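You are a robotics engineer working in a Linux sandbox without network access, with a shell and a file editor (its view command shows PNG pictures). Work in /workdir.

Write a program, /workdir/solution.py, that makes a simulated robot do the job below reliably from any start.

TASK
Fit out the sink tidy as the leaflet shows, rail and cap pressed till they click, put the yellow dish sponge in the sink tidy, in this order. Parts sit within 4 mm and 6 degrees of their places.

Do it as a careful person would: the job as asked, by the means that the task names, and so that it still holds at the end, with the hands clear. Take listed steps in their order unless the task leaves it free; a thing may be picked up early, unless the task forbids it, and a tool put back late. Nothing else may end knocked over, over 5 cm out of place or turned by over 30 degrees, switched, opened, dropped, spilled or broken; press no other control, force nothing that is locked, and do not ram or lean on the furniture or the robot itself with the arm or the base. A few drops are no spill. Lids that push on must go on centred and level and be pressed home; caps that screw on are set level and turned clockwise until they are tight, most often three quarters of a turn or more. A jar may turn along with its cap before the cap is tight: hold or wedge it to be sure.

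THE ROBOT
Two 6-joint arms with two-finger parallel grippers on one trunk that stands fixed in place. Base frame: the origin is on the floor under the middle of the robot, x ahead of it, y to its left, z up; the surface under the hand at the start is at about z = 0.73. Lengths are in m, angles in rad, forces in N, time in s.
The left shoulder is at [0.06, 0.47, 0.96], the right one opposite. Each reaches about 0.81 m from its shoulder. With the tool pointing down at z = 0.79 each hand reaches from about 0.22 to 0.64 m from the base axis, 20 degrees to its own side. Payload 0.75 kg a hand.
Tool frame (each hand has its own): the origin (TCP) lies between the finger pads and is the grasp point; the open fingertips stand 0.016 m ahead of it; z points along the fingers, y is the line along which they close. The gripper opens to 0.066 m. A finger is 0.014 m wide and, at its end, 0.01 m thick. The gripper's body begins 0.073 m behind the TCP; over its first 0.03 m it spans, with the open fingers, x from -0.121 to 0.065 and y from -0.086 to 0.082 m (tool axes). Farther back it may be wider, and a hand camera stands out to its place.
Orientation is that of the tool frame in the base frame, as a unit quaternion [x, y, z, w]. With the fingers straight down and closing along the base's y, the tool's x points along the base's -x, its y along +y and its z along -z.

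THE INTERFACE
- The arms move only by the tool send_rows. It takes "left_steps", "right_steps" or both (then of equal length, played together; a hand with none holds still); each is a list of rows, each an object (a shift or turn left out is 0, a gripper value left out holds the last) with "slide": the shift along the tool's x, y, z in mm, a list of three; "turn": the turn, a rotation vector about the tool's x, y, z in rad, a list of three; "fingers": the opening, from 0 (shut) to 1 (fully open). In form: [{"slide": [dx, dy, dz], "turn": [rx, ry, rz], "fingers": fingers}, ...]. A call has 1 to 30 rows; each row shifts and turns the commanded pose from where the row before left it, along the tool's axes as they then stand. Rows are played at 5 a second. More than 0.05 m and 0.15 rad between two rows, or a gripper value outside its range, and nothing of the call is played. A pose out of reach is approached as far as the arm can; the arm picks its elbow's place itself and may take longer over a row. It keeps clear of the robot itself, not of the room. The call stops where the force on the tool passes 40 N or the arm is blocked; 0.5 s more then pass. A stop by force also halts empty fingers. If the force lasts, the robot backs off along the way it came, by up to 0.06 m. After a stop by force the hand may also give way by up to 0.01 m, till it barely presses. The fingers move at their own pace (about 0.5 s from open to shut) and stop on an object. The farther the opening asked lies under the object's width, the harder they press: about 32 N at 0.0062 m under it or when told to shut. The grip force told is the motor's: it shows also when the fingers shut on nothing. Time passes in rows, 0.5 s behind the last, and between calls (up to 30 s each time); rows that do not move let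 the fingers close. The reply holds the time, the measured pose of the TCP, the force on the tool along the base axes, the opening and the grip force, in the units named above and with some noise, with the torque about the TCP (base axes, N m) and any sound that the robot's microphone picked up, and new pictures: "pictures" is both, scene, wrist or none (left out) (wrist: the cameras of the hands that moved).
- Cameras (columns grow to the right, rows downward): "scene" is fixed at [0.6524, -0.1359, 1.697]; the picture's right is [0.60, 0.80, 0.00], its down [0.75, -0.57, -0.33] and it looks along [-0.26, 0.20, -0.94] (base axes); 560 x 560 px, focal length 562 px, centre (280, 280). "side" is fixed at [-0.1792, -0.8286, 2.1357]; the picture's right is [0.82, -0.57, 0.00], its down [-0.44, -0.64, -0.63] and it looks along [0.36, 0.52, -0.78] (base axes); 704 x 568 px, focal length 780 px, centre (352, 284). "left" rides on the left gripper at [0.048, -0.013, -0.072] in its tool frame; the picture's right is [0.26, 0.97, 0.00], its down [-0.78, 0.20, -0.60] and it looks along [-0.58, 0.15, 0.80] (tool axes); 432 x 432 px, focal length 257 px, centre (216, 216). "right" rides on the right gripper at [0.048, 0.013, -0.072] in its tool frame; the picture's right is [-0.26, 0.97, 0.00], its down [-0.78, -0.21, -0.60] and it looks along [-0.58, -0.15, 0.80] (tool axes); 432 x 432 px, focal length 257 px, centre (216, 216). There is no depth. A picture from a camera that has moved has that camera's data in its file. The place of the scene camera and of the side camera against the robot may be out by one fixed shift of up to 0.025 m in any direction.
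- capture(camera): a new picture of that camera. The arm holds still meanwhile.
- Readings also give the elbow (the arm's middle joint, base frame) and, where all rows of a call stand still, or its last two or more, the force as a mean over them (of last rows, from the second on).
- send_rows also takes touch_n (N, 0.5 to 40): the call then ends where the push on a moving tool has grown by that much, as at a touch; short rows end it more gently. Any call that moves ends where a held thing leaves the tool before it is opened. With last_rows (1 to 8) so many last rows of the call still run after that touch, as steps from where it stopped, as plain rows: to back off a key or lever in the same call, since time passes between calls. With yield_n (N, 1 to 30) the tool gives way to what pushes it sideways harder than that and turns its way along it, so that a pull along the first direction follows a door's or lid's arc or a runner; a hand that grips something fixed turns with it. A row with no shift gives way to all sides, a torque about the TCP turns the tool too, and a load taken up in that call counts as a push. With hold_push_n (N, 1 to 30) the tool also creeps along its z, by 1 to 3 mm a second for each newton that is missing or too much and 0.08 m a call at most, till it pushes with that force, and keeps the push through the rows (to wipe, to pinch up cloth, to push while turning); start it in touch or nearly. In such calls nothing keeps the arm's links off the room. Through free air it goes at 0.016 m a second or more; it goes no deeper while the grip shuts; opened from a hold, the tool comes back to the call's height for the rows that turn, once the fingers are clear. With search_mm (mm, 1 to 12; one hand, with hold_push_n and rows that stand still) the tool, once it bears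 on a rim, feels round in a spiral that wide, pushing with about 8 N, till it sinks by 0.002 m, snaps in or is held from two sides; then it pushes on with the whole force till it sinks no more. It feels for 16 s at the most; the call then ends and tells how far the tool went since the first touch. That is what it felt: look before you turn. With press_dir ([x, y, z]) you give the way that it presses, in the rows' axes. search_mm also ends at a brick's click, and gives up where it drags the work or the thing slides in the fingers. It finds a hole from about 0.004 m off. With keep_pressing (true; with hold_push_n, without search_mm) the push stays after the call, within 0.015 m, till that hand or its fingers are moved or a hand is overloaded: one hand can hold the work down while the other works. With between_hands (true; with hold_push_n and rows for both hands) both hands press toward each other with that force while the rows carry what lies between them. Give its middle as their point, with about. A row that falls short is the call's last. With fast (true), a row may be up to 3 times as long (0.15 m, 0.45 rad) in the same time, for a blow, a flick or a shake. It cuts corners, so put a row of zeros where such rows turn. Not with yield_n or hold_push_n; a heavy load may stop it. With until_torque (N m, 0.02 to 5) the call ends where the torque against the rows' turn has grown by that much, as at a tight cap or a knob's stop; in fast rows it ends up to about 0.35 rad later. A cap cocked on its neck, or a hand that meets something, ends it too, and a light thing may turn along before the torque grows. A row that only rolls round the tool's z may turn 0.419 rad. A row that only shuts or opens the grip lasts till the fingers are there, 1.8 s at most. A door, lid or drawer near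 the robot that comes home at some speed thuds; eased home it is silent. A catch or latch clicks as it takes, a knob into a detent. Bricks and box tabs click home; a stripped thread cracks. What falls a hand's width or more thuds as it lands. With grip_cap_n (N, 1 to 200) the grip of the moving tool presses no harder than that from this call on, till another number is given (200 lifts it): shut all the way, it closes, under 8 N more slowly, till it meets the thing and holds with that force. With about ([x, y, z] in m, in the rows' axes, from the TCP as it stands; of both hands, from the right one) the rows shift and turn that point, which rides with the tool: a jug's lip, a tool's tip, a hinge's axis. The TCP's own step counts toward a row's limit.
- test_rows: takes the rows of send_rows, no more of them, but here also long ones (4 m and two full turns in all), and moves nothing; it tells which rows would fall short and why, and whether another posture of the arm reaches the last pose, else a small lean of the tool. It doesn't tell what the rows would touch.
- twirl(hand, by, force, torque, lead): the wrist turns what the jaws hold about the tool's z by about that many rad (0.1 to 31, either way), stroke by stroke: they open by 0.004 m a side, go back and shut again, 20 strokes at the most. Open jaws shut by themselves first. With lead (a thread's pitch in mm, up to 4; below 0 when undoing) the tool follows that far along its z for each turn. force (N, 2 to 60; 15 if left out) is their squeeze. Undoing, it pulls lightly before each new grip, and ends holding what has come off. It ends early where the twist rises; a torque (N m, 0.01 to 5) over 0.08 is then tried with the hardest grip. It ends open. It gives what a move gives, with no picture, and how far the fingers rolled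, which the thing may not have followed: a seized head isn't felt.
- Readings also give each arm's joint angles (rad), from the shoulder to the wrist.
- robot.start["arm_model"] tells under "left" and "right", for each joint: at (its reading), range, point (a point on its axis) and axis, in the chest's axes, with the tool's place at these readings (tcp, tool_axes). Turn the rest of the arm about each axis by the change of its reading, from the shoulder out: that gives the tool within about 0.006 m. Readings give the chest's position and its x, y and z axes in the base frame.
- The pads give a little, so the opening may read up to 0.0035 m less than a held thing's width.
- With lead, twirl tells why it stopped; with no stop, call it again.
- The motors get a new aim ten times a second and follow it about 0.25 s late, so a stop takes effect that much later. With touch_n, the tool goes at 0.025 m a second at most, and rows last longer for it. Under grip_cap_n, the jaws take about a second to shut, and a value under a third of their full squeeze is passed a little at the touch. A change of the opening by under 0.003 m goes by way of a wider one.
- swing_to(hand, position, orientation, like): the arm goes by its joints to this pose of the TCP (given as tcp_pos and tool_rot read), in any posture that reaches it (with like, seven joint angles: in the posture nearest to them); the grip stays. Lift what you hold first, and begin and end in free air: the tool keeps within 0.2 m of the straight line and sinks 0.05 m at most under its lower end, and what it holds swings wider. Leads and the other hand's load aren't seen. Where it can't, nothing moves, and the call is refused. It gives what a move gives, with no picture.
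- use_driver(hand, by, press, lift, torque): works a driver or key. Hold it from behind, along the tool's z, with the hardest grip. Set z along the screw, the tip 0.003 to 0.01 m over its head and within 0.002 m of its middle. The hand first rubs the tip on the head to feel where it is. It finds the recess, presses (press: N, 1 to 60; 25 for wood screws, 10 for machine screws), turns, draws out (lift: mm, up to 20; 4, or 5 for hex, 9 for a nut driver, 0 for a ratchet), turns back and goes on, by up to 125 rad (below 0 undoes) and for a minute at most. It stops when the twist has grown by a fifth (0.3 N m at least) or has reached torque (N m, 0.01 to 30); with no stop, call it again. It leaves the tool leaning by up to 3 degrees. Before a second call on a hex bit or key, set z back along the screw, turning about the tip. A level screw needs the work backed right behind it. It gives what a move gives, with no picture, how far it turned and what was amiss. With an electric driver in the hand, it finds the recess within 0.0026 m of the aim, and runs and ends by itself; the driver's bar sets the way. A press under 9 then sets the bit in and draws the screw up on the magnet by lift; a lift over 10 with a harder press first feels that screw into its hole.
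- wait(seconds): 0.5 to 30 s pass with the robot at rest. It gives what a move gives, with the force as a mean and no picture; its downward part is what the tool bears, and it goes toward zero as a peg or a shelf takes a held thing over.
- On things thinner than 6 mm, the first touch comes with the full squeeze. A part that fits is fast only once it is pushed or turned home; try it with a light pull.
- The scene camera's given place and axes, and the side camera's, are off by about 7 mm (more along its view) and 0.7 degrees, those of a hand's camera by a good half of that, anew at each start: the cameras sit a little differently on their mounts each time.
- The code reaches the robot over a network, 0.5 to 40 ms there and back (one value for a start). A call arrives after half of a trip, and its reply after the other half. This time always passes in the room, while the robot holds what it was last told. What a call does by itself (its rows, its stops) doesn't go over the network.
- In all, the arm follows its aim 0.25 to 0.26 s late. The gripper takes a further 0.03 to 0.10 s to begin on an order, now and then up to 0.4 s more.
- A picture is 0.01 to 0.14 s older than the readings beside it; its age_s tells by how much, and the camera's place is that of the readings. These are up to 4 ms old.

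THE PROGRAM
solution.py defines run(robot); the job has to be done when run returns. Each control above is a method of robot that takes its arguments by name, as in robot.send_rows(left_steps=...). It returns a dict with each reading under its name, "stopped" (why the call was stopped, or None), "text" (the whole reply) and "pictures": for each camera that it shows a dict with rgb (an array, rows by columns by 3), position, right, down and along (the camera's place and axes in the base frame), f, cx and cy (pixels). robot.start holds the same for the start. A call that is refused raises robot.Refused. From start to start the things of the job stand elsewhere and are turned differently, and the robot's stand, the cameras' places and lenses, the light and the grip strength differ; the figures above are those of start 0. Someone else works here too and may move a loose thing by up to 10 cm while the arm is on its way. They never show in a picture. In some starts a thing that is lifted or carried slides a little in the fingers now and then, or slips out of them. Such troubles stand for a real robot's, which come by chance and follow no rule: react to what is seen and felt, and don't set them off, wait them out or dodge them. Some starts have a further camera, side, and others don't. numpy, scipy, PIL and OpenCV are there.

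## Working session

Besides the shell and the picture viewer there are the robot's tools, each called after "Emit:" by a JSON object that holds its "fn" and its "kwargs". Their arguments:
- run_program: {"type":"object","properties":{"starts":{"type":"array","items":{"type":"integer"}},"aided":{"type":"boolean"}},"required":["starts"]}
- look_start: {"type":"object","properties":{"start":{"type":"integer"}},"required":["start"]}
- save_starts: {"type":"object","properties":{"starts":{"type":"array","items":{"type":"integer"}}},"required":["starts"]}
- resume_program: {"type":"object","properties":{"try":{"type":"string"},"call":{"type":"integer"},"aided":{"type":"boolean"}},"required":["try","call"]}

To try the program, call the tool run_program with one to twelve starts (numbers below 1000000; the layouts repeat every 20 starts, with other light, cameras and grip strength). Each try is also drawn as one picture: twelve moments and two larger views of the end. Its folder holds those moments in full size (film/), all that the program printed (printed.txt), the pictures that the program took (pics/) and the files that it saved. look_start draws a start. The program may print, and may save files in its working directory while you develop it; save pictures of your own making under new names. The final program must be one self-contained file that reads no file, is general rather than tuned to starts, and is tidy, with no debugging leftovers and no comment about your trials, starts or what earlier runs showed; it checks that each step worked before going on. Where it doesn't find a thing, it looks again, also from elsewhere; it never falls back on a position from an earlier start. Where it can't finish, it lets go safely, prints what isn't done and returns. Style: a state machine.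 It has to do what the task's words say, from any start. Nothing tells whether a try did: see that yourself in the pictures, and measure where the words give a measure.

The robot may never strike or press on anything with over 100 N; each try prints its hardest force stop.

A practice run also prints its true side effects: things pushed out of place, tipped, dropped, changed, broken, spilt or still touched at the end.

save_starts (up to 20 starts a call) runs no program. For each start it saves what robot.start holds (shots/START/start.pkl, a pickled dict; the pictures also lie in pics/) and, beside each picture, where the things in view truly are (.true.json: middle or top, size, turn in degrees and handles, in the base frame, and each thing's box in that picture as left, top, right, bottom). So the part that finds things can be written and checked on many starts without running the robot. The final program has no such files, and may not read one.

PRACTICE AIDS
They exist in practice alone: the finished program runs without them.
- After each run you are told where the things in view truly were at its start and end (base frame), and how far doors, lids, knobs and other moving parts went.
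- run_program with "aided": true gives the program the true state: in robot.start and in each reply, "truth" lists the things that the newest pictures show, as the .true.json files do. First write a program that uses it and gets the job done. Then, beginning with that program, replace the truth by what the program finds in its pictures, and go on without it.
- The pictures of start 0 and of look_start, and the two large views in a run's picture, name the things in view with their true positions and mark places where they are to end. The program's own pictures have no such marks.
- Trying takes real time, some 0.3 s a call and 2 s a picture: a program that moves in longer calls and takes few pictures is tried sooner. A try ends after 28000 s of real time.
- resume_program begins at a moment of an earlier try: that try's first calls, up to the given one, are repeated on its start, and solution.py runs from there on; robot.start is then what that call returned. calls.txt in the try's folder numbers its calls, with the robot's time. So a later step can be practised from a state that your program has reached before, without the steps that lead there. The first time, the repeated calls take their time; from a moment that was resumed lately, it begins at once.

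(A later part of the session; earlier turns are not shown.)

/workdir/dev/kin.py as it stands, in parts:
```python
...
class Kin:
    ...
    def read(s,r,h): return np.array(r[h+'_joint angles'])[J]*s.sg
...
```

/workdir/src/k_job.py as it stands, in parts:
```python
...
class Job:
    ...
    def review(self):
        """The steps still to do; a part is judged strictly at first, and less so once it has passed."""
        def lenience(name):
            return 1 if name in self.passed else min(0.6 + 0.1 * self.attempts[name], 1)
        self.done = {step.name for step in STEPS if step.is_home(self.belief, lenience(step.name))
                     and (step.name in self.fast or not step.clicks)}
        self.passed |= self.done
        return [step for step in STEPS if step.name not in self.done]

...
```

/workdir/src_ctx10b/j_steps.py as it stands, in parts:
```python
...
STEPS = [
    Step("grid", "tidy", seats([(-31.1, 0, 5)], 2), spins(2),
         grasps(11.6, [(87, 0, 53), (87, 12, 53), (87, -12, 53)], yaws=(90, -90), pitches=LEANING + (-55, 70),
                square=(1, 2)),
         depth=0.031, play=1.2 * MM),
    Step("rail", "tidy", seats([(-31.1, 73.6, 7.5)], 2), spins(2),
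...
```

```bash
cd /workdir && cat dev/q15.py; for r in 029 033; do ./py dev/q15.py $r; done; sed -n 253,280p runs/033_start114/log.txt | cut -c1-200
```

```text
# bottle offset (base axes) at release, before the cap goes on, after the press and at the end
exec(open("/workdir/dev/lib.py").read())
import re
def st(r,k):
    d=pickle.load(open(r+'/look%03d.pkl'%k,'rb'));B=Belief.__new__(Belief);B.restore(d['after']);return B
S={s.name:s for s in STEPS}
def off(B,n): return gap(B.pose(S[n].base)@S[n].seats[0][1],B.pose(n))[:3]/MM
for r in [d for a in sys.argv[1:] for d in sorted(glob.glob('runs/%s*'%a))]:
    L=open(r+'/log.txt').read().splitlines();state=None;rec={};last=None
    for l in L:
        m=re.search(r'STATE (\w+) (\w+) (\w+)',l)
        if m: state=m.groups()
        m=re.search(r'look#(\d+)',l)
        if m:
            k=last=int(m.group(1))
            if state[:2]==('judge','bottle') and 'aim' not in rec: rec['judge']=k
            if state[:2]==('check','bottle') and 'aim' not in rec: rec['check']=k
            if state[:2]==('aim','cap'): rec['aim']=k;hand=state[2]
            if state[:2]==('check','cap'): rec['after']=k
    if len(rec)<4: continue
    try:
        o={k:off(st(r,v),'bottle') for k,v in rec.items()};o['end']=off(st(r,last),'bottle');Z=st(r,rec['judge']);h=Z.parent['bottle']
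        print(r[5:].replace('_start',':'),hand[0],*['%s(%4.1f %4.1f)'%(k[:2],*v[:2]) for k,v in o.items()],'| rel %.1f'%norm((o['aim']-o['judge'])[:2]),'tool',(Z.pose(h)[:3,:3].T@((o['aim']-o['judge'])*[1,1,0])).round(1),'z%.1f'%o['judge'][2],'| press (%4.1f %4.1f)'%tuple((o['after']-o['aim'])[:2]),'end %.1f'%norm(o['end'][:2]))
    except Exception as e: print(r,e)
029:100 r ju(-0.5 -0.4) ch(-0.8 -0.5) ai(-0.2 -0.4) af(-0.2 -0.7) en(-0.7 -1.0) | rel 0.3 tool [ 0.  -0.3 -0. ] z0.4 | press ( 0.0 -0.3) end 1.2
029:101 r ju(-0.6  0.2) ch(-0.8 -0.3) ai(-1.4  2.0) af(-1.3  1.8) en(-1.5  1.4) | rel 2.0 tool [-1.8  0.7  0.3] z2.2 | press ( 0.2 -0.2) end 2.0
029:102 r ju( 0.9 -0.6) ch( 1.0 -0.1) ai( 1.3  0.2) af( 1.6  1.6) en( 1.2  1.9) | rel 0.9 tool [-0.9 -0.3  0. ] z1.7 | press ( 0.3  1.4) end 2.2
029:103 r ju( 0.2 -0.8) ch(-0.1 -0.1) ai(-0.4  0.5) af( 0.4  0.2) en( 0.2 -0.2) | rel 1.4 tool [-1.3  0.5  0. ] z0.8 | press ( 0.7 -0.2) end 0.3
029:104 r ju(-0.5  0.8) ch(-0.8  1.6) ai(-1.4  2.0) af(-1.2  2.1) en(-1.0  1.6) | rel 1.5 tool [-1.2  0.9  0. ] z2.7 | press ( 0.2  0.2) end 1.9
029:105 r ju(-0.0  1.0) ch(-0.7  0.5) ai(-0.4  0.6) af(-0.7  0.5) en(-1.5  1.3) | rel 0.6 tool [ 0.5  0.3 -0.2] z2.3 | press (-0.3 -0.0) end 2.0
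029:106 r ju( 0.4 -0.0) ch( 0.2 -0.7) ai(-0.3 -1.1) af(-0.1 -0.9) en(-0.4 -1.1) | rel 1.3 tool [-1.  -0.8  0. ] z0.9 | press ( 0.2  0.2) end 1.1
029:107 r ju( 0.1 -1.1) ch( 0.5 -0.5) ai( 0.1  0.4) af( 0.5  0.1) en(-0.4 -1.3) | rel 1.5 tool [-1.5 -0.   0. ] z1.7 | press ( 0.4 -0.3) end 1.4
029:108 r ju( 0.7 -0.7) ch( 0.4  0.3) ai(-0.4  0.2) af(-1.3 -0.6) en(-1.0  0.6) | rel 1.5 tool [-1.3  0.7  0. ] z1.3 | press (-0.9 -0.7) end 1.1
029:109 r ju( 0.7  0.2) ch( 0.6  0.1) ai(-0.5 -0.1) af(-0.3 -0.3) en( 0.6 -0.2) | rel 1.2 tool [-0.1 -1.2 -0. ] z0.8 | press ( 0.1 -0.1) end 0.6
029:110 r ju( 0.5  0.5) ch( 1.4 -0.1) ai( 1.2 -0.7) af( 3.0 -1.5) en( 1.2  0.9) | rel 1.4 tool [-1.2  0.7  0. ] z2.1 | press ( 1.8 -0.9) end 1.5
029:111 r ju(-0.2  0.5) ch( 0.4  0.4) ai(-0.3 -0.2) af(-0.5 -0.2) en(-0.5 -0.6) | rel 0.8 tool [-0.8 -0.1  0. ] z2.3 | press (-0.1  0.0) end 0.8
033:112 r ju(-1.2 -0.0) ch(-1.4 -0.4) ai(-1.8 -0.5) af(-1.8 -0.5) en(-1.5 -0.8) | rel 0.8 tool [-0.5 -0.6  0. ] z2.1 | press (-0.0  0.1) end 1.7
033:113 r ju(-0.1 -0.4) ch(-0.0 -1.1) ai( 0.2 -1.4) af(-0.0 -1.6) en(-0.2 -1.2) | rel 1.0 tool [-1.   0.3  0. ] z0.8 | press (-0.2 -0.2) end 1.2
033:114 r ju(-0.9  0.2) ch(-1.0  0.5) ai(-1.1 -0.3) af(-1.5  1.9) en(-1.3  0.3) | rel 0.5 tool [-0.4 -0.1  0.2] z1.8 | press (-0.5  2.2) end 1.3
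033:115 r ju( 0.3  1.3) ch( 0.0  0.8) ai(-0.2 -0.1) af(-0.2  0.1) en( 0.2 -0.1) | rel 1.4 tool [-1.4 -0.3  0. ] z3.4 | press (-0.1  0.1) end 0.2
033:116 r ju(-0.8 -0.8) ch(-0.5  0.5) ai(-0.6  1.4) af(-0.3  1.5) en(-0.4  1.7) | rel 2.2 tool [-2.2 -0.5  0. ] z2.5 | press ( 0.3  0.1) end 1.7
033:117 r ju(-0.5 -0.2) ch(-0.7 -0.1) ai( 0.1  0.0) af(-0.2  0.0) en(-0.5  0.1) | rel 0.7 tool [-0.3 -0.6 -0. ] z1.4 | press (-0.3 -0.0) end 0.5
033:118 r ju( 1.0 -0.1) ch( 1.4  1.3) ai( 1.9  0.4) af( 1.3  1.6) en( 0.8  1.9) | rel 1.0 tool [-0.5 -0.8  0. ] z2.8 | press (-0.6  1.2) end 2.0
033:119 r ju(-0.2 -0.3) ch(-0.2 -0.9) ai(-0.1 -0.7) af( 0.5 -0.1) en( 0.0 -0.3) | rel 0.4 tool [-0.4  0.  -0.1] z0.8 | press ( 0.5  0.6) end 0.3
033:120 r ju( 0.4  0.8) ch(-1.0 -0.4) ai(-1.3  0.8) af(-1.3  0.8) en(-2.1  0.5) | rel 1.7 tool [-0.1  1.7  0. ] z2.0 | press (-0.0  0.0) end 2.2
033:121 r ju(-0.4  0.4) ch(-0.2 -0.1) ai( 0.2 -0.1) af(-0.2 -0.3) en(-0.7  0.5) | rel 0.8 tool [ 0.6 -0.6 -0.1] z1.4 | press (-0.4 -0.2) end 0.8
033:122 r ju( 0.3 -1.0) ch( 0.5 -0.4) ai( 0.5 -0.5) af( 1.2  0.3) en( 1.5  0.9) | rel 0.5 tool [-0.5 -0.2  0. ] z1.7 | press ( 0.7  0.8) end 1.7
033:123 r ju(-0.9 -0.7) ch(-0.6  0.6) ai(-1.2  0.9) af(-1.0  0.7) en(-1.1  0.4) | rel 1.7 tool [-1.6  0.3  0. ] z0.6 | press ( 0.2 -0.3) end 1.2
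292 432s STATE carry cap right
296 440s   support tidy 199/86 block 75/100 rail 77/90 sponge 26/100 grid 63/94 brush 17/100 cap 45/100 bottle 39/92
296 440s   look#55 right scene
296 440s STATE aim cap right
299 447s   arrive [-1.6 1.1 -1.6] [-0.168 0.196 0.167]
302 452s   arrive [-0.6 1.0 -0.8] [-0.013 0.077 -0.024]
305 458s   arrive [0.7 1.2 0.9] [0.155 -0.104 0.003]
308 464s   arrive [0.434 0.708 -0.437] [-0.172 0.239 -0.009]
310 465s   support tidy 110/95 rail 32/81 grid 34/100 cap 36/100 bottle 33/93
310 465s   look#56 right
310 465s aimed [0.4 0.7 12.6 -0.2 0.3 -0.2] doubt 0.33
310 465s STATE insert cap right
311 468s sink 0.50 [0.3 -0.2 1.4 -0.4 0.2 -0.3]
312 469s sink -1.00 [0.4 0.4 1.5 -0.1 0.1 -0.3]
312 469s STATE press cap right
313 470s TEXT heard snap
313 470s press 4 [0.3 1.2 -0.2 -0.1 -0.3 -0.2] [4.53, 5.26, 8.76] snap
316 473s   support tidy 111/90 rail 23/82 grid 37/100 cap 41/100 bottle 42/78
316 473s   look#57 right
316 473s    seen [-0.4 0.3 -0.2 0.0 0.2 0.1]
316 473s STATE release cap right
318 478s STATE check cap right
321 479s   support tidy 281/84 block 75/100 rail 159/91 sponge 26/100 grid 117/97 brush 17/100 cap 65/96 bottle 55/84
321 479s   look#58 right scene
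321 479s RESULT cap True [-0.1 -0.3 -0.3 -1.0 0.3 0.2]
321 479s STATE choose cap right
324 487s   support tidy 117/87 block 75/100 rail 82/93 sponge 26/100 grid 42/95 brush 17/100 cap 28/100 bottle 17/88
324 487s   look#59 scene
```

```bash
cd /workdir && cat src/h_arm.py
```

```text
# ---------------------------------------------------------------- driving an arm

PLAY = np.array([0.004, 0.013, 0.009, 0.003, 0.003, 0.003])
STIFFNESS = np.array([43, 265, 227, 10.4, 37, 10.4])
FULL_WIDTH = 0.066
RUN_UP = 0.011


def between(hand, a, b, step):
    """Joint angles from a (left out) to b, close enough together to make one row each."""
    shares = np.linspace(0, 1, 2 + int(abs(b - a).max() / 0.03))
    poses = [forward(hand, a + s * (b - a)) for s in shares]
    gaps = [gap(A, B) for A, B in zip(poses, poses[1:])]
    cost = np.cumsum([0] + [max(norm(d[:3]) / step, norm(d[3:]) / 0.14, 1e-9) for d in gaps])
    return [a + s * (b - a) for s in np.interp(np.linspace(0, cost[-1], 1 + int(np.ceil(cost[-1])))[1:], cost, shares)]


class Arm:
    """Drives one arm by joint angles, making up for its sag and the play in its joints."""

    def __init__(self, robot, belief, hand):
        self.robot, self.belief, self.hand = robot, belief, hand
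        self.sag = np.array([0, -0.023, -0.01, 0, 0, 0])
        self.command = self.q + self.sag
        self.reply = robot.start

    @property
    def q(self):
        return self.belief.joints[self.hand]

    @property
    def pose(self):
        return self.belief.pose(self.hand)

    @property
    def width(self):
        return self.belief.width[self.hand]

    def swing(self, q):
        T = forward(self.hand, q + self.sag)
        self.reply = self.robot.swing_to(hand=self.hand, position=list(T[:3, 3]),
                                         orientation=list(Rotation.from_matrix(T[:3, :3]).as_quat()))
        self.belief.take(self.reply)
        self.command = q + self.sag

    def send(self, rows, **options):
        """Plays the rows; tells whether all of them were played."""
        for k in range(0, len(rows), 30):
            self.reply = self.robot.send_rows(**{self.hand + "_steps": rows[k:k + 30]}, **options)
            self.belief.take(self.reply)
            if self.reply["stopped"]:
                self.command = self.q + self.sag
                return False
        return True

    def play(self, commands, step=0.04, rest=1, **options):
        rows = []
        for command in commands:
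            for q in between(self.hand, self.command, command, step):
                change = inv(forward(self.hand, self.command)) @ forward(self.hand, q)
                rows.append({"slide": list(change[:3, 3] / MM), "turn": list(rotvec(change))})
                self.command = q
        return self.send(rows + [{"slide": [0, 0, 0]}] * rest, **options)

    def follow(self, path, step=0.04, learn=True, **options):
        """Goes through the joint angles of the path, taking up the play before each change of way."""
        commands, last, way = [], self.q, np.full(6, 9.0)
        for q in path:
            before, way = way, np.clip((q - last) / 0.0015, -1, 1)
            if abs(way - before).max() > 1:
                commands.append(last + self.sag + way * PLAY)
            commands.append(q + self.sag + way * PLAY)
            last = q
        done = self.play(commands, step, **options)
        if done and learn:
            moved = abs(way) == 1
            self.sag[moved] = (self.command - way * PLAY - self.q)[moved]
        return done

    def line(self, *poses, **options):
        """Goes along straight lines through the given true poses of the tool."""
        path, start = [], self.pose
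        for end in poses:
            change = gap(start, end)
            count = 1 + int(norm(change[:3]) / 0.015)
            path += [self.belief.joints_for(self.hand, nudge(start, change * (k + 1) / count)) for k in range(count)]
            start = end
        return self.follow(path, **options)

    def glide(self, start, end, step=0.0015, **options):
        """Moves on slowly by the way between two poses, which leaves every joint's lag as it is."""
        change = gap(start, end)
        path = [self.belief.joints_for(self.hand, nudge(start, change * share)) for share in np.linspace(0, 1, 4)]
        return self.play([self.command + q - path[0] for q in path[1:]], step, **options)

    def arrive(self, goal, way, point=(0, 0, 0), tolerance=1.0 * MM, tries=5):
        """Runs up to a pose along a way, each joint from one side, until a point of the tool is well in line."""
        q, back = (self.belief.joints_for(self.hand, shift(-distance * way) @ goal) for distance in (0, RUN_UP))
        side = np.where(q < back, -1, 1)
        for count in range(1, tries + 1):
            lag = self.sag + side * PLAY
            if not (self.play([back + lag - side * (2 * PLAY + 0.005)], 0.015, rest=0)
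                    and self.play([back + lag], 0.004, rest=0) and self.play([q + lag], 0.0015)):
                return False
            error = apply(self.pose, point) - apply(goal, point)
            note("  arrive", error / MM, gap(goal, self.pose)[3:] / DEG)  # dev
            if norm(error) > 0.028 / count:
                return False
            self.sag += 0.7 * (q - self.q)
            if norm(error - 0.7 * way * (way @ error)) < tolerance:
                break
        return True

    def push(self, rest, force, point):
        """Aims so far past a resting command that the soft joints press straight down at a point of the tool."""
        J = lever(self.pose[:3, :3] @ point) @ links(self.hand, self.q + self.belief.offsets[self.hand])[3]
        return self.play([rest - force * J[2] / STIFFNESS], 0.004, rest=2)

    def grip(self, width, **options):
        return self.send([{"fingers": float(np.clip(width / FULL_WIDTH, 0, 1))}], **options)
```

```bash
cd /workdir && python3 - <<'E'
exec(open('dev/ed.py').read())
import inspect
print(open('dev/ed.py').read())
E
python3 - <<'E'
p='/workdir/src/k_job.py';s=open(p).read()
old='''        """The steps still to do; a part is judged strictly at first, and less so once it has passed."""
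        def lenience(name):
            return 1 if name in self.passed else min(0.6 + 0.1 * self.attempts[name], 1)
'''
new='''        """The steps still to do; a part is judged strictly at first, and by the full tolerance once all is in."""
        def lenience(name):
            if name not in self.passed:
                return min(0.6 + 0.1 * self.attempts[name], 1)
            return 1.15 if STEPS[-1].name in self.passed else 1
'''
assert s.count(old)==1
open(p,'w').write(s.replace(old,new))
E
cd /workdir && ./build dev && awk 'length>120' src/*.py
```

```text
def sub(p,*pairs):
    s=open(p).read()
    for a,b in pairs:
        assert a in s,(p,a)
        s=s.replace(a,b)
    open(p,'w').write(s)
def cut(p,a,b,new):
    s=open(p).read();i=s.index(a);j=s.index(b,i) if b else len(s);open(p,'w').write(s[:i]+new+s[j:])

2139 lines
        note("  guess", name, base, view and view.name, score, apply(belief.pose(name), SHAPES[name].middle), tilt_of(belief.pose(name)) / DEG, count, share) if fallen and share > 0.5 else 0  # dev
            note("press", force, self.misfit() / spread(1, 1), arm.reply[self.hand + "_mean force"], belief.sound)  # dev
```

Emit:
{"fn": "run_program", "kwargs": {"starts": [124,125,126,127,128,129,130,131,132,133,134,135], "aided": false}}

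```text
start 124: the program ran to its end; ended at 561 s after 358 calls; force stops 0; side effects: none; picture: runs/034_start124/film.png
truly, at the start (base frame, m): sink tidy middle [0.383, 0.049, 0.748], turned -92.0 degrees; drain grid middle [0.569, 0.072, 0.76], turned -85.0 degrees; soap bottle middle [0.372, -0.169, 0.783], turned 101.0 degrees; pot brush middle [0.425, -0.251, 0.769], turned 81.0 degrees; cloth rail middle [0.582, -0.196, 0.799], turned -94.0 degrees; soap cap middle [0.45, -0.136, 0.743], turned 138.0 degrees; dish sponge middle [0.452, 0.307, 0.75]; sink tidy top [0.377, 0.081, 0.741], turned -92.0 degrees; steel bowl middle [0.443, 0.348, 0.767], turned -78.0 degrees; dish sponge middle [0.434, 0.389, 0.75]
truly, at the end (base frame, m): sink tidy middle [0.384, 0.049, 0.748], turned -92.0 degrees; drain grid middle [0.376, 0.081, 0.765], turned -92.0 degrees; soap bottle middle [0.403, -0.045, 0.788], turned -107.0 degrees; pot brush middle [0.34, -0.044, 0.774], turned 176.0 degrees; cloth rail middle [0.45, 0.077, 0.799], turned -92.0 degrees; soap cap middle [0.403, -0.045, 0.846], turned 52.0 degrees; dish sponge middle [0.375, 0.082, 0.757]; sink tidy top [0.377, 0.081, 0.741], turned -92.0 degrees; dish sponge middle [0.434, 0.389, 0.75]; steel bowl middle [0.443, 0.348, 0.767], turned -78.0 degrees
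The tidy is fitted out and the sponge is in it.

start 125: the program ran to its end; ended at 656 s after 395 calls; force stops 0; side effects: none; picture: runs/034_start125/film.png
truly, at the start (base frame, m): sink tidy middle [0.438, 0.107, 0.748], turned -101.0 degrees; drain grid middle [0.615, 0.149, 0.76], turned -92.0 degrees; soap bottle middle [0.414, -0.144, 0.783], turned -69.0 degrees; pot brush middle [0.546, -0.158, 0.769], turned -59.0 degrees; cloth rail middle [0.648, -0.158, 0.799], turned -85.0 degrees; soap cap middle [0.496, -0.236, 0.743], turned 14.0 degrees; dish sponge middle [0.491, 0.381, 0.75]; sink tidy top [0.435, 0.139, 0.741], turned -101.0 degrees; rail block middle [0.648, -0.158, 0.75], turned -85.0 degrees
truly, at the end (base frame, m): sink tidy middle [0.438, 0.107, 0.748], turned -101.0 degrees; drain grid middle [0.435, 0.139, 0.765], turned -101.0 degrees; soap bottle middle [0.443, 0.011, 0.788], turned 101.0 degrees; pot brush middle [0.38, 0.023, 0.774], turned -28.0 degrees; cloth rail middle [0.508, 0.125, 0.799], turned -101.0 degrees; soap cap middle [0.443, 0.011, 0.846], turned -121.0 degrees; dish sponge middle [0.435, 0.137, 0.757]; sink tidy top [0.435, 0.139, 0.741], turned -101.0 degrees; steel bowl middle [0.493, 0.423, 0.767], turned -92.0 degrees; dish sponge middle [0.494, 0.465, 0.75]
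The tidy is fitted out and the sponge is in it.

start 126: the program ran to its end; ended at 535 s after 331 calls; force stops 0; side effects: none; picture: runs/034_start126/film.png
truly, at the start (base frame, m): sink tidy middle [0.415, -0.053, 0.748], turned -87.0 degrees; drain grid middle [0.588, -0.034, 0.76], turned -94.0 degrees; soap bottle middle [0.425, -0.305, 0.783], turned 136.0 degrees; pot brush middle [0.454, -0.397, 0.769], turned 148.0 degrees; cloth rail middle [0.608, -0.257, 0.799], turned -81.0 degrees; soap cap middle [0.521, -0.344, 0.743], turned -174.0 degrees; dish sponge middle [0.496, 0.205, 0.75]; sink tidy top [0.405, -0.023, 0.741], turned -87.0 degrees; steel bowl middle [0.501, 0.247, 0.767], turned -97.0 degrees; dish sponge middle [0.506, 0.288, 0.75]; rail block middle [0.608, -0.257, 0.75], turned -81.0 degrees
truly, at the end (base frame, m): sink tidy middle [0.415, -0.054, 0.748], turned -87.0 degrees; drain grid middle [0.405, -0.024, 0.765], turned -87.0 degrees; soap bottle middle [0.443, -0.149, 0.788], turned 71.0 degrees; pot brush middle [0.381, -0.151, 0.774], turned 36.0 degrees; cloth rail middle [0.478, -0.019, 0.799], turned -87.0 degrees; soap cap middle [0.443, -0.149, 0.846], turned 159.0 degrees; dish sponge middle [0.407, -0.025, 0.757]; sink tidy top [0.405, -0.023, 0.741], turned -87.0 degrees; dish sponge middle [0.506, 0.288, 0.75]; steel bowl middle [0.501, 0.247, 0.767], turned -97.0 degrees
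The tidy is fitted out and the sponge is in it.

start 127: the program ran to its end; ended at 557 s after 344 calls; force stops 0; side effects: none; picture: runs/034_start127/film.png
truly, at the start (base frame, m): sink tidy middle [0.326, 0.044, 0.748], turned -88.0 degrees; drain grid middle [0.494, 0.039, 0.76], turned -85.0 degrees; soap bottle middle [0.321, -0.273, 0.783], turned -24.0 degrees; pot brush middle [0.407, -0.176, 0.769], turned -119.0 degrees; cloth rail middle [0.523, -0.227, 0.799], turned -88.0 degrees; soap cap middle [0.405, -0.251, 0.743], turned -20.0 degrees; dish sponge middle [0.382, 0.306, 0.75]; sink tidy top [0.317, 0.074, 0.741], turned -88.0 degrees; steel bowl middle [0.388, 0.348, 0.767], turned -99.0 degrees; rail block middle [0.523, -0.227, 0.75], turned -88.0 degrees; dish sponge middle [0.395, 0.389, 0.75]; leaflet middle [0.71, 0.175, 0.863], turned -90.0 degrees
truly, at the end (base frame, m): sink tidy middle [0.326, 0.044, 0.748], turned -88.0 degrees; drain grid middle [0.316, 0.074, 0.765], turned -87.0 degrees; soap bottle middle [0.354, -0.049, 0.788], turned 26.0 degrees; pot brush middle [0.291, -0.053, 0.774], turned -46.0 degrees; cloth rail middle [0.39, 0.077, 0.799], turned -87.0 degrees; soap cap middle [0.354, -0.049, 0.846], turned 176.0 degrees; dish sponge middle [0.319, 0.075, 0.757]; sink tidy top [0.317, 0.074, 0.741], turned -88.0 degrees; dish sponge middle [0.395, 0.389, 0.75]; steel bowl middle [0.388, 0.348, 0.767], turned -99.0 degrees; rail block middle [0.521, -0.228, 0.75], turned -88.0 degrees
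The tidy is fitted out and the sponge is in it.

start 128: the program ran to its end; ended at 562 s after 354 calls; force stops 0; side effects: none; picture: runs/034_start128/film.png
truly, at the start (base frame, m): sink tidy middle [0.381, -0.093, 0.748], turned -80.0 degrees; drain grid middle [0.562, -0.057, 0.76], turned -85.0 degrees; soap bottle middle [0.353, -0.367, 0.783], turned 55.0 degrees; pot brush middle [0.316, -0.287, 0.769], turned 97.0 degrees; cloth rail middle [0.571, -0.293, 0.799], turned -54.0 degrees; soap cap middle [0.386, -0.446, 0.743], turned 162.0 degrees; dish sponge middle [0.471, 0.167, 0.75]; sink tidy top [0.367, -0.064, 0.741], turned -80.0 degrees; rail block middle [0.571, -0.293, 0.75], turned -54.0 degrees; steel bowl middle [0.462, 0.208, 0.767], turned -79.0 degrees; dish sponge middle [0.454, 0.249, 0.75]
truly, at the end (base frame, m): sink tidy middle [0.38, -0.089, 0.748], turned -78.0 degrees; drain grid middle [0.365, -0.06, 0.765], turned -78.0 degrees; soap bottle middle [0.423, -0.176, 0.788], turned 113.0 degrees; pot brush middle [0.363, -0.19, 0.774], turned -132.0 degrees; cloth rail middle [0.437, -0.044, 0.799], turned 102.0 degrees; soap cap middle [0.423, -0.176, 0.846], turned -12.0 degrees; dish sponge middle [0.367, -0.061, 0.757]; sink tidy top [0.365, -0.06, 0.741], turned -78.0 degrees; dish sponge middle [0.454, 0.249, 0.75]; steel bowl middle [0.462, 0.208, 0.767], turned -79.0 degrees; rail block middle [0.571, -0.293, 0.75], turned -54.0 degrees
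The tidy is fitted out and the sponge is in it.

start 129: the program ran to its end; ended at 534 s after 345 calls; force stops 0; side effects: none; picture: runs/034_start129/film.png
truly, at the start (base frame, m): sink tidy middle [0.371, -0.144, 0.748], turned -90.0 degrees; drain grid middle [0.538, -0.061, 0.76], turned -90.0 degrees; soap bottle middle [0.281, -0.367, 0.783], turned 80.0 degrees; pot brush middle [0.465, -0.365, 0.769], turned 14.0 degrees; cloth rail middle [0.571, -0.279, 0.799], turned -93.0 degrees; soap cap middle [0.356, -0.348, 0.743], turned 103.0 degrees; dish sponge middle [0.408, 0.147, 0.75]; sink tidy top [0.362, -0.113, 0.741], turned -90.0 degrees; steel bowl middle [0.403, 0.189, 0.767], turned -83.0 degrees; dish sponge middle [0.399, 0.23, 0.75]; rail block middle [0.571, -0.279, 0.75], turned -93.0 degrees; leaflet middle [0.728, -0.044, 0.863], turned -89.0 degrees
truly, at the end (base frame, m): sink tidy middle [0.371, -0.144, 0.748], turned -90.0 degrees; drain grid middle [0.361, -0.113, 0.765], turned -89.0 degrees; soap bottle middle [0.393, -0.24, 0.788], turned -12.0 degrees; pot brush middle [0.332, -0.239, 0.774], turned -34.0 degrees; cloth rail middle [0.436, -0.113, 0.799], turned -90.0 degrees; soap cap middle [0.393, -0.24, 0.846], turned 176.0 degrees; dish sponge middle [0.359, -0.101, 0.757]; sink tidy top [0.362, -0.113, 0.741], turned -90.0 degrees; dish sponge middle [0.399, 0.23, 0.75]; steel bowl middle [0.403, 0.189, 0.767], turned -83.0 degrees
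The tidy is fitted out and the sponge is in it.

start 130: the program ran to its end; ended at 594 s after 368 calls; force stops 0; side effects: none; picture: runs/034_start130/film.png
truly, at the start (base frame, m): sink tidy middle [0.448, -0.055, 0.748], turned -91.0 degrees; drain grid middle [0.614, 0.027, 0.76], turned -97.0 degrees; soap bottle middle [0.433, -0.291, 0.783], turned 15.0 degrees; pot brush middle [0.537, -0.307, 0.769], turned -164.0 degrees; cloth rail middle [0.638, -0.26, 0.799], turned -77.0 degrees; soap cap middle [0.623, -0.11, 0.743], turned -147.0 degrees; dish sponge middle [0.544, 0.244, 0.75]; sink tidy top [0.44, -0.024, 0.741], turned -91.0 degrees; steel bowl middle [0.546, 0.286, 0.767], turned -92.0 degrees; dish sponge middle [0.547, 0.328, 0.75]; rail block middle [0.638, -0.26, 0.75], turned -77.0 degrees
truly, at the end (base frame, m): sink tidy middle [0.448, -0.055, 0.748], turned -91.0 degrees; drain grid middle [0.442, -0.024, 0.765], turned -92.0 degrees; soap bottle middle [0.47, -0.149, 0.788], turned 90.0 degrees; pot brush middle [0.407, -0.149, 0.774], turned -87.0 degrees; cloth rail middle [0.514, -0.025, 0.799], turned -91.0 degrees; soap cap middle [0.47, -0.149, 0.846], turned -134.0 degrees; dish sponge middle [0.441, -0.028, 0.757]; sink tidy top [0.44, -0.024, 0.741], turned -91.0 degrees; dish sponge middle [0.547, 0.328, 0.75]; steel bowl middle [0.546, 0.286, 0.767], turned -92.0 degrees
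The tidy is fitted out and the sponge is in it.

start 131: the program ran to its end; ended at 661 s after 389 calls; force stops 0; side effects: none; picture: runs/034_start131/film.png
truly, at the start (base frame, m): sink tidy middle [0.34, -0.084, 0.748], turned 76.0 degrees; drain grid middle [0.53, -0.03, 0.76], turned 90.0 degrees; soap bottle middle [0.395, -0.289, 0.783], turned -134.0 degrees; pot brush middle [0.273, -0.308, 0.769], turned -162.0 degrees; cloth rail middle [0.56, -0.25, 0.799], turned -86.0 degrees; soap cap middle [0.484, -0.357, 0.743], turned -122.0 degrees; dish sponge middle [0.422, 0.204, 0.75]; sink tidy top [0.34, -0.116, 0.741], turned 76.0 degrees; steel bowl middle [0.415, 0.245, 0.767], turned -80.0 degrees; rail block middle [0.56, -0.25, 0.75], turned -86.0 degrees; dish sponge middle [0.408, 0.287, 0.75]; leaflet middle [0.722, 0.012, 0.863], turned -89.0 degrees
truly, at the end (base frame, m): sink tidy middle [0.34, -0.084, 0.748], turned 76.0 degrees; drain grid middle [0.342, -0.116, 0.765], turned 75.0 degrees; soap bottle middle [0.342, 0.014, 0.788], turned -98.0 degrees; pot brush middle [0.402, -0.002, 0.774], turned -123.0 degrees; cloth rail middle [0.269, -0.097, 0.799], turned 75.0 degrees; soap cap middle [0.342, 0.014, 0.846], turned 129.0 degrees; dish sponge middle [0.346, -0.102, 0.757]; sink tidy top [0.34, -0.116, 0.741], turned 76.0 degrees; dish sponge middle [0.408, 0.287, 0.75]; steel bowl middle [0.415, 0.245, 0.767], turned -80.0 degrees
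The tidy is fitted out and the sponge is in it.

start 132: the program ran to its end; ended at 533 s after 339 calls; force stops 0; side effects: none; picture: runs/034_start132/film.png
truly, at the start (base frame, m): sink tidy middle [0.414, -0.085, 0.748], turned -93.0 degrees; drain grid middle [0.577, -0.051, 0.76], turned -87.0 degrees; soap bottle middle [0.345, -0.29, 0.783], turned 103.0 degrees; pot brush middle [0.427, -0.441, 0.769], turned -56.0 degrees; cloth rail middle [0.58, -0.361, 0.799], turned -85.0 degrees; soap cap middle [0.386, -0.365, 0.743], turned -49.0 degrees; dish sponge middle [0.445, 0.192, 0.75]; sink tidy top [0.407, -0.053, 0.741], turned -93.0 degrees; rail block middle [0.58, -0.361, 0.75], turned -85.0 degrees; steel bowl middle [0.438, 0.234, 0.767], turned -81.0 degrees; dish sponge middle [0.432, 0.275, 0.75]; leaflet middle [0.761, -0.058, 0.863], turned -89.0 degrees
truly, at the end (base frame, m): sink tidy middle [0.414, -0.085, 0.748], turned -93.0 degrees; drain grid middle [0.407, -0.054, 0.765], turned -93.0 degrees; soap bottle middle [0.432, -0.182, 0.788], turned 89.0 degrees; pot brush middle [0.37, -0.178, 0.774], turned 9.0 degrees; cloth rail middle [0.481, -0.057, 0.799], turned -93.0 degrees; soap cap middle [0.432, -0.182, 0.846], turned -90.0 degrees; dish sponge middle [0.408, -0.054, 0.757]; sink tidy top [0.407, -0.053, 0.741], turned -93.0 degrees; dish sponge middle [0.432, 0.275, 0.75]; steel bowl middle [0.438, 0.234, 0.767], turned -81.0 degrees; rail block middle [0.579, -0.361, 0.75], turned -85.0 degrees
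The tidy is fitted out and the sponge is in it.

start 133: the program ran to its end; ended at 566 s after 349 calls; force stops 0; side effects: none; picture: runs/034_start133/film.png
truly, at the start (base frame, m): sink tidy middle [0.308, -0.002, 0.748], turned -89.0 degrees; drain grid middle [0.474, 0.061, 0.76], turned -90.0 degrees; soap bottle middle [0.268, -0.224, 0.783], turned -82.0 degrees; pot brush middle [0.354, -0.227, 0.769], turned 133.0 degrees; cloth rail middle [0.476, -0.255, 0.799], turned -91.0 degrees; soap cap middle [0.228, -0.325, 0.743], turned -137.0 degrees; dish sponge middle [0.335, 0.262, 0.75]; sink tidy top [0.299, 0.029, 0.741], turned -89.0 degrees; steel bowl middle [0.338, 0.304, 0.767], turned -95.0 degrees; leaflet middle [0.646, 0.033, 0.863], turned -90.0 degrees; dish sponge middle [0.342, 0.346, 0.75]; rail block middle [0.476, -0.255, 0.75], turned -91.0 degrees
truly, at the end (base frame, m): sink tidy middle [0.308, -0.002, 0.748], turned -89.0 degrees; drain grid middle [0.3, 0.029, 0.765], turned -89.0 degrees; soap bottle middle [0.332, -0.097, 0.788], turned -87.0 degrees; pot brush middle [0.27, -0.099, 0.774], turned 163.0 degrees; cloth rail middle [0.373, 0.03, 0.799], turned -90.0 degrees; soap cap middle [0.332, -0.097, 0.846], turned -149.0 degrees; dish sponge middle [0.302, 0.031, 0.757]; sink tidy top [0.299, 0.029, 0.741], turned -89.0 degrees; dish sponge middle [0.342, 0.346, 0.75]; steel bowl middle [0.338, 0.304, 0.767], turned -95.0 degrees; rail block middle [0.476, -0.255, 0.75], turned -91.0 degrees
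The tidy is fitted out and the sponge is in it.

start 134: the program ran to its end; ended at 798 s after 496 calls; force stops 0; side effects: none; picture: runs/034_start134/film.png
truly, at the start (base frame, m): sink tidy middle [0.409, -0.003, 0.748], turned 86.0 degrees; drain grid middle [0.568, 0.055, 0.76], turned -90.0 degrees; soap bottle middle [0.436, -0.3, 0.783], turned 162.0 degrees; pot brush middle [0.331, -0.201, 0.769], turned 92.0 degrees; cloth rail middle [0.579, -0.164, 0.799], turned -80.0 degrees; soap cap middle [0.405, -0.194, 0.743], turned 112.0 degrees; dish sponge middle [0.478, 0.321, 0.75]; sink tidy top [0.415, -0.035, 0.741], turned 86.0 degrees; rail block middle [0.579, -0.164, 0.75], turned -80.0 degrees
truly, at the end (base frame, m): sink tidy middle [0.409, -0.003, 0.748], turned 86.0 degrees; drain grid middle [0.414, -0.034, 0.765], turned -94.0 degrees; soap bottle middle [0.392, 0.093, 0.788], turned -102.0 degrees; pot brush middle [0.455, 0.087, 0.774], turned -111.0 degrees; cloth rail middle [0.342, -0.029, 0.799], turned -94.0 degrees; soap cap middle [0.392, 0.093, 0.846], turned 57.0 degrees; dish sponge middle [0.411, -0.018, 0.757]; sink tidy top [0.415, -0.035, 0.741], turned 86.0 degrees; dish sponge middle [0.464, 0.404, 0.75]; steel bowl middle [0.471, 0.362, 0.767], turned -80.0 degrees
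The tidy is fitted out and the sponge is in it.

start 135: the program ran to its end; ended at 531 s after 334 calls; force stops 0; side effects: none; picture: runs/034_start135/film.png
truly, at the start (base frame, m): sink tidy middle [0.342, -0.043, 0.748], turned -95.0 degrees; drain grid middle [0.519, -0.031, 0.76], turned -91.0 degrees; soap bottle middle [0.305, -0.281, 0.783], turned 164.0 degrees; pot brush middle [0.392, -0.287, 0.769], turned -144.0 degrees; cloth rail middle [0.543, -0.308, 0.799], turned -93.0 degrees; soap cap middle [0.354, -0.368, 0.743], turned 136.0 degrees; dish sponge middle [0.395, 0.24, 0.75]; sink tidy top [0.336, -0.011, 0.741], turned -95.0 degrees; steel bowl middle [0.385, 0.28, 0.767], turned -76.0 degrees; dish sponge middle [0.375, 0.321, 0.75]; leaflet middle [0.713, 0.017, 0.863], turned -85.0 degrees; rail block middle [0.543, -0.308, 0.75], turned -93.0 degrees
truly, at the end (base frame, m): sink tidy middle [0.342, -0.043, 0.748], turned -95.0 degrees; drain grid middle [0.336, -0.01, 0.765], turned -95.0 degrees; soap bottle middle [0.355, -0.14, 0.788], turned 97.0 degrees; pot brush middle [0.295, -0.134, 0.774], turned -29.0 degrees; cloth rail middle [0.41, -0.018, 0.799], turned -95.0 degrees; soap cap middle [0.355, -0.14, 0.846], turned 143.0 degrees; dish sponge middle [0.338, 0.003, 0.757]; sink tidy top [0.337, -0.011, 0.741], turned -95.0 degrees; dish sponge middle [0.375, 0.321, 0.75]; steel bowl middle [0.385, 0.28, 0.767], turned -76.0 degrees; rail block middle [0.543, -0.308, 0.75], turned -93.0 degrees
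The tidy is fitted out and the sponge is in it.
```

```bash
cd /workdir && python3 dev/sum.py 034; python3 dev/off.py <<'E'
124 384 49 -92 376 81 403 -45 340 -44 450 77
125 438 107 -101 435 139 443 11 380 23 508 125
126 415 -54 -87 405 -24 443 -149 381 -151 478 -19
127 326 44 -88 316 74 354 -49 291 -53 390 77
128 380 -89 -78 365 -60 423 -176 363 -190 437 -44
129 371 -144 -90 361 -113 393 -240 332 -239 436 -113
130 448 -55 -91 442 -24 470 -149 407 -149 514 -25
131 340 -84 76 342 -116 342 14 402 -2 269 -97
132 414 -85 -93 407 -54 432 -182 370 -178 481 -57
133 308 -2 -89 300 29 332 -97 270 -99 373 30
134 409 -3 86 414 -34 392 93 455 87 342 -29
135 342 -43 -95 336 -10 355 -140 295 -134 410 -18
E
cat dev/off.py; grep -h "heard" runs/034_*/log.txt | awk '{print $NF}' | sort | uniq -c
```

```text
124 | gri/l 0.8 | rai/r 0.6 | bot/r 1.8 | cap/r 0.5 | bru/r 0.7 | spo/l 3.4 END 561s 642s
125 | gri/l 1.1 | rai/r 0.8 | bot/r 0.9 | cap/r aim3 0.9 | bru/r MOVED@281 brush 1.6 | spo/l 2.5 END 656s 752s
126 | gri/r 1.0 | rai/r 0.4 | bot/r 1.6 | cap/r 0.4 | bru/r 1.4 | spo/l 17.8 END 535s 690s
127 | gri/l 1.7 | rai/r 0.8 | bot/r 1.0 | cap/r F8 0.8 | bru/r 1.8 | spo/l 18.6 END 557s 686s
128 | gri/r aim3 0.6 | rai/r 0.2 | bot/r 1.2 | cap/r F8 0.5 | bru/r 1.2 | spo/l 19.3 END 562s 667s
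129 | gri/r 0.9 | rai/r 1.0 | bot/r 1.6 | cap/r F8 0.2 | bru/r 1.1 | spo/l 28.9 END 534s 617s
130 | gri/l 1.0 | rai/r 1.7 | bot/r 1.6 | cap/r F8 0.4 | bru/r 1.8 | spo/l 18.5 END 594s 684s
131 | gri/r 1.4 | rai/r 1.4 | bot/r 1.0 | cap/r RETREAT@214 MOVED@218 cap F8 0.5 | bru/r 0.8 | spo/l 28.3 END 661s 806s
132 MOVED@20 grid | gri/r 1.3 | rai/r 0.6 | bot/r 1.3 | cap/r F8 0.5 | bru/r 1.0 | spo/l 18.9 END 533s 629s
133 | gri/l 1.0 | rai/r 0.8 | bot/r 0.9 | cap/r 0.4 | bru/r 1.9 | spo/l 18.3 END 566s 729s
134 | gri/l 1.3 | rai/r 0.9 det | bot/r 0.5 | bot/l 0.9 | cap/r MOVED@240 cap 0.3 det | bru/r 2.7 | bru/l WITHDRAW@379 WITHDRAW@418 1.1 | spo/l 29.7 END 798s 868s
135 | gri/r 0.5 | rai/r 0.9 | bot/r 1.3 | cap/r 0.3 | bru/r 1.5 | spo/l 10.5 END 531s 646s
124 grid 1.3 bottle 1.5 brush 1.5 rail 1.0
125 grid 1.1 bottle 1.2 brush 2.0 rail 0.3
126 grid 0.7 bottle 1.8 brush 0.6 rail 1.0
127 grid 1.2 bottle 1.6 brush 1.5 rail 0.6
128 grid 0.7 bottle 0.9 brush 1.7 rail 1.2
129 grid 2.0 bottle 1.9 brush 0.5 rail 0.6
130 grid 1.5 bottle 1.0 brush 0.3 rail 0.1
131 grid 1.8 bottle 1.8 brush 1.1 rail 1.3
132 grid 0.8 bottle 1.4 brush 0.7 rail 0.4
133 grid 0.5 bottle 1.2 brush 1.9 rail 0.2
134 grid 1.0 bottle 0.5 brush 1.6 rail 0.8
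135 grid 1.5 bottle 2.1 brush 0.4 rail 0.3
mean [[0.1, -0.5], [0.3, -0.3], [0.3, -0.2], [0.1, -0.3]] max [2.  2.1 2.  1.3]
# off.py < lines "start tx ty yaw gx gy bx by brx bry rx ry" in mm
import sys,numpy as np
S=[(-31.1,0),(94.5,31.2),(94.5,-31.2),(-31.1,73.6)];A=[]
for l in sys.stdin:
    v=list(map(float,l.split()))
    if not v: continue
    a=np.radians(v[3]);R=np.array([[np.cos(a),-np.sin(a)],[np.sin(a),np.cos(a)]]);o=np.array(v[1:3])-R@[0,8]
    e=[R.T@(np.array(v[4+2*k:6+2*k])-o)-s for k,s in enumerate(S)];A.append(e)
    print(int(v[0]),*['%s %.1f'%(n,np.linalg.norm(x)) for n,x in zip(('grid','bottle','brush','rail'),e)])
print('mean',np.mean(A,0).round(1).tolist(),'max',np.linalg.norm(A,axis=2).max(0).round(1))
     24 snap
```

```bash
cd /workdir && ./lg 034_start134 335 460 'support' | cut -c1-170
```

```text
335 sink 2.00 [-2.5 0.5 1.6 -0.0 -0.1 -0.3]
335 STATE judge brush right
337   look#60 right
337    seen [-2.6 0.5 1.5 -0.1 -0.2 -0.5]
337 STATE release brush right
339 STATE check brush right
342   look#61 right scene
342 RESULT brush True [-2.7 0.3 -0.2 0.0 -0.1 0.4]
342 STATE choose brush right
345   look#62 scene
347 direct brush 1.74 left
347 STATE approach brush left
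352   look#63 left scene
352 STATE line_up brush left
355   arrive [0.7 1.2 -0.3] [-0.105 0.164 0.572]
358   look#64 left scene
358 STATE take brush left
361   look#65 left
361 before shut [-0.5 -0.2 -2.0 0.2 -0.2 1.0] open 57.40
362 width 35.90
362 STATE lift brush left
366   look#66 left scene
366 STATE carry brush left
370   look#67 left scene
370 STATE aim brush left
373   arrive [-0.686 0.024 0.231] [-0.079 -0.268 0.011]
375   look#68 left
375 aimed [-1.1 0.2 35.0 -0.0 -0.4 -0.0] doubt 0.21
375 STATE insert brush left
376 sink 22.00 [-3.1 1.9 18.3 0.5 0.1 -0.1]
377 sink 2.00 [-0.3 0.1 6.8 0.1 -0.5 -0.2]
377 STATE judge brush left
379   look#69 left
379    seen [0.0 -0.0 6.5 0.0 -0.6 -0.0]
379 STATE withdraw brush left
380 STATE call_helper brush left
380 watch right 4.63
386   look#70 left right scene
386 STATE aim brush left
389   arrive [1.4 -0.8 -1.2] [0.135 0.031 0.239]
392   arrive [-1.0 0.8 -1.9] [0.328 0.109 0.101]
395   arrive [1.2 0.0 0.8] [-0.059 0.047 -0.104]
398   arrive [-0.7 -0.6 -1.2] [-0.089 -0.213 -0.167]
401   look#71 left right
401 aimed [-0.6 -0.6 33.3 -0.2 -0.4 -0.2] doubt 0.17
401 STATE insert brush left
402 sink 22.00 [-0.2 -1.0 22.3 -0.2 -0.4 -0.1]
403 sink 2.00 [0.3 -1.3 1.2 -0.2 -0.4 -0.1]
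403 STATE judge brush left
406   look#72 left right
406    seen [-0.0 -1.5 1.1 -0.4 -0.3 -0.1]
406 STATE centre brush left
407 centre [2.2 -1.1 2.1 0.2 -0.0 -0.3]
408 centre [-1.8 1.6 0.1 0.1 -0.1 0.2]
409 centre [1.0 -3.0 4.0 -0.3 0.1 -0.2]
410 centre [-1.5 -0.5 0.2 -0.1 0.5 0.0]
410 STATE judge brush left
413   look#73 left right
413    seen [-1.8 -0.5 0.2 -0.0 0.4 -0.1]
413 STATE centre brush left
414 centre [-0.8 0.3 0.2 0.1 0.1 -0.0]
415 centre [0.3 0.1 6.2 0.1 -0.2 -0.1]
415 STATE judge brush left
418   look#74 left right
418    seen [0.6 -0.0 6.8 0.1 -0.3 -0.3]
418 STATE withdraw brush left
419 STATE call_helper brush left
419 watch right 4.65
424   look#75 left right scene
424 STATE aim brush left
427   arrive [-1.7 2.0 -3.5] [0.020 0.241 0.204]
430   arrive [1.6 -0.2 1.7] [0.011 -0.628 0.252]
433   arrive [0.5 -0.5 -1.6] [0.073 -0.012 -0.091]
436   look#76 left right
436 aimed [0.8 -0.8 32.8 -0.2 -0.2 -0.1] doubt 0.17
436 STATE insert brush left
437 sink 22.00 [-1.0 0.4 21.8 0.1 0.1 -0.1]
438 sink 2.00 [-0.1 -0.5 1.6 0.1 0.1 -0.2]
438 STATE judge brush left
441   look#77 left right
441    seen [0.1 -0.6 1.6 -0.0 0.1 -0.2]
441 STATE release brush left
444 STATE check brush left
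447   look#78 left scene
447 RESULT brush True [0.3 -1.0 0.4 -0.1 -0.1 0.1]
447 STATE choose brush left
450   look#79 scene
452 direct sponge 2.47 left
452 STATE approach sponge left
457   refind brush 0 12 0.33
457   refind brush 0.12 12 0.25
457   look#80 left scene
457 STATE line_up sponge left
460   arrive [-2.8 -0.0 0.3] [-0.304 0.025 0.414]
```

```bash
cd /workdir && ./lg 034_start131 195 240 'xxxx' | cut -c1-170; grep -c . runs/034_start134/log.txt; grep -h "TEXT\|Error\|error" runs/034_*/log.txt | cut -d' ' -f3- | sort | uniq -c
```

```text
195   support tidy 127/85 block 69/100 rail 66/98 sponge 34/100 grid 40/97 bottle 21/90 brush 15/100 cap 27/100
195   look#34 scene
197 direct cap 0.94 right
197 STATE approach cap right
202   support tidy 127/86 block 112/100 rail 67/98 sponge 34/100 grid 40/97 bottle 22/86 brush 15/100 cap 55/100
202   look#35 right scene
202 STATE line_up cap right
205   arrive [-7.1 3.3 2.2] [-0.003 -0.280 0.127]
208   arrive [-2.0 0.8 -0.4] [0.466 -0.272 -0.214]
211   arrive [-0.586 0.362 -0.311] [-0.231 -0.164 0.124]
214   support tidy 127/88 block 95/100 rail 66/98 sponge 34/100 grid 40/97 bottle 22/86 brush 15/100 cap 56/0
214   support tidy 127/88 block 55/100 rail 66/98 sponge 34/100 grid 40/97 bottle 22/86 brush 15/100 cap 9/0
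214   support block 40/100 cap 48/0
214   loose hands 0.45 0.46
214   refind cap 0 48 0.00
214   refind cap 0.12 48 0.00
214   look#36 right scene
214 STATE retreat cap right
215 STATE choose cap right
218   support tidy 127/85 block 69/100 rail 67/98 sponge 34/100 grid 40/97 bottle 23/86 brush 15/100 cap 27/0
218   refind cap 0 27 0.00
218   refind cap 0.12 27 0.00
218   moved cap [-32.4 77.7 -0.0 0.0 0.0 -11.2]
218   look#37 scene
218 STATE inspect cap right
218 watch right 0.90
223   support tidy 228/87 block 175/100 rail 89/97 sponge 34/100 grid 83/93 bottle 23/86 brush 15/100
223   guess cap None right 1.00 [0.448 -0.277 0.738] 127.94 61 0.77
223   guess cap None right 0.98 [0.449 -0.279 0.743] 0.00 58 1.00
223   look#38 scene right
223 STATE choose cap right
226   support tidy 126/84 block 69/100 rail 67/97 sponge 34/100 grid 38/97 bottle 23/86 brush 15/100 cap 27/100
226   look#39 scene
228 direct cap 0.91 right
228 STATE approach cap right
233   support tidy 181/80 block 71/100 rail 98/97 sponge 34/100 grid 69/81 bottle 23/86 brush 15/100 cap 38/76
233   look#40 right scene
233 STATE line_up cap right
236   arrive [1.5 -0.4 -1.3] [-0.349 0.066 0.189]
239   arrive [0.8 -1.1 -0.1] [0.331 -0.115 -0.161]
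465
     24 TEXT heard snap
```

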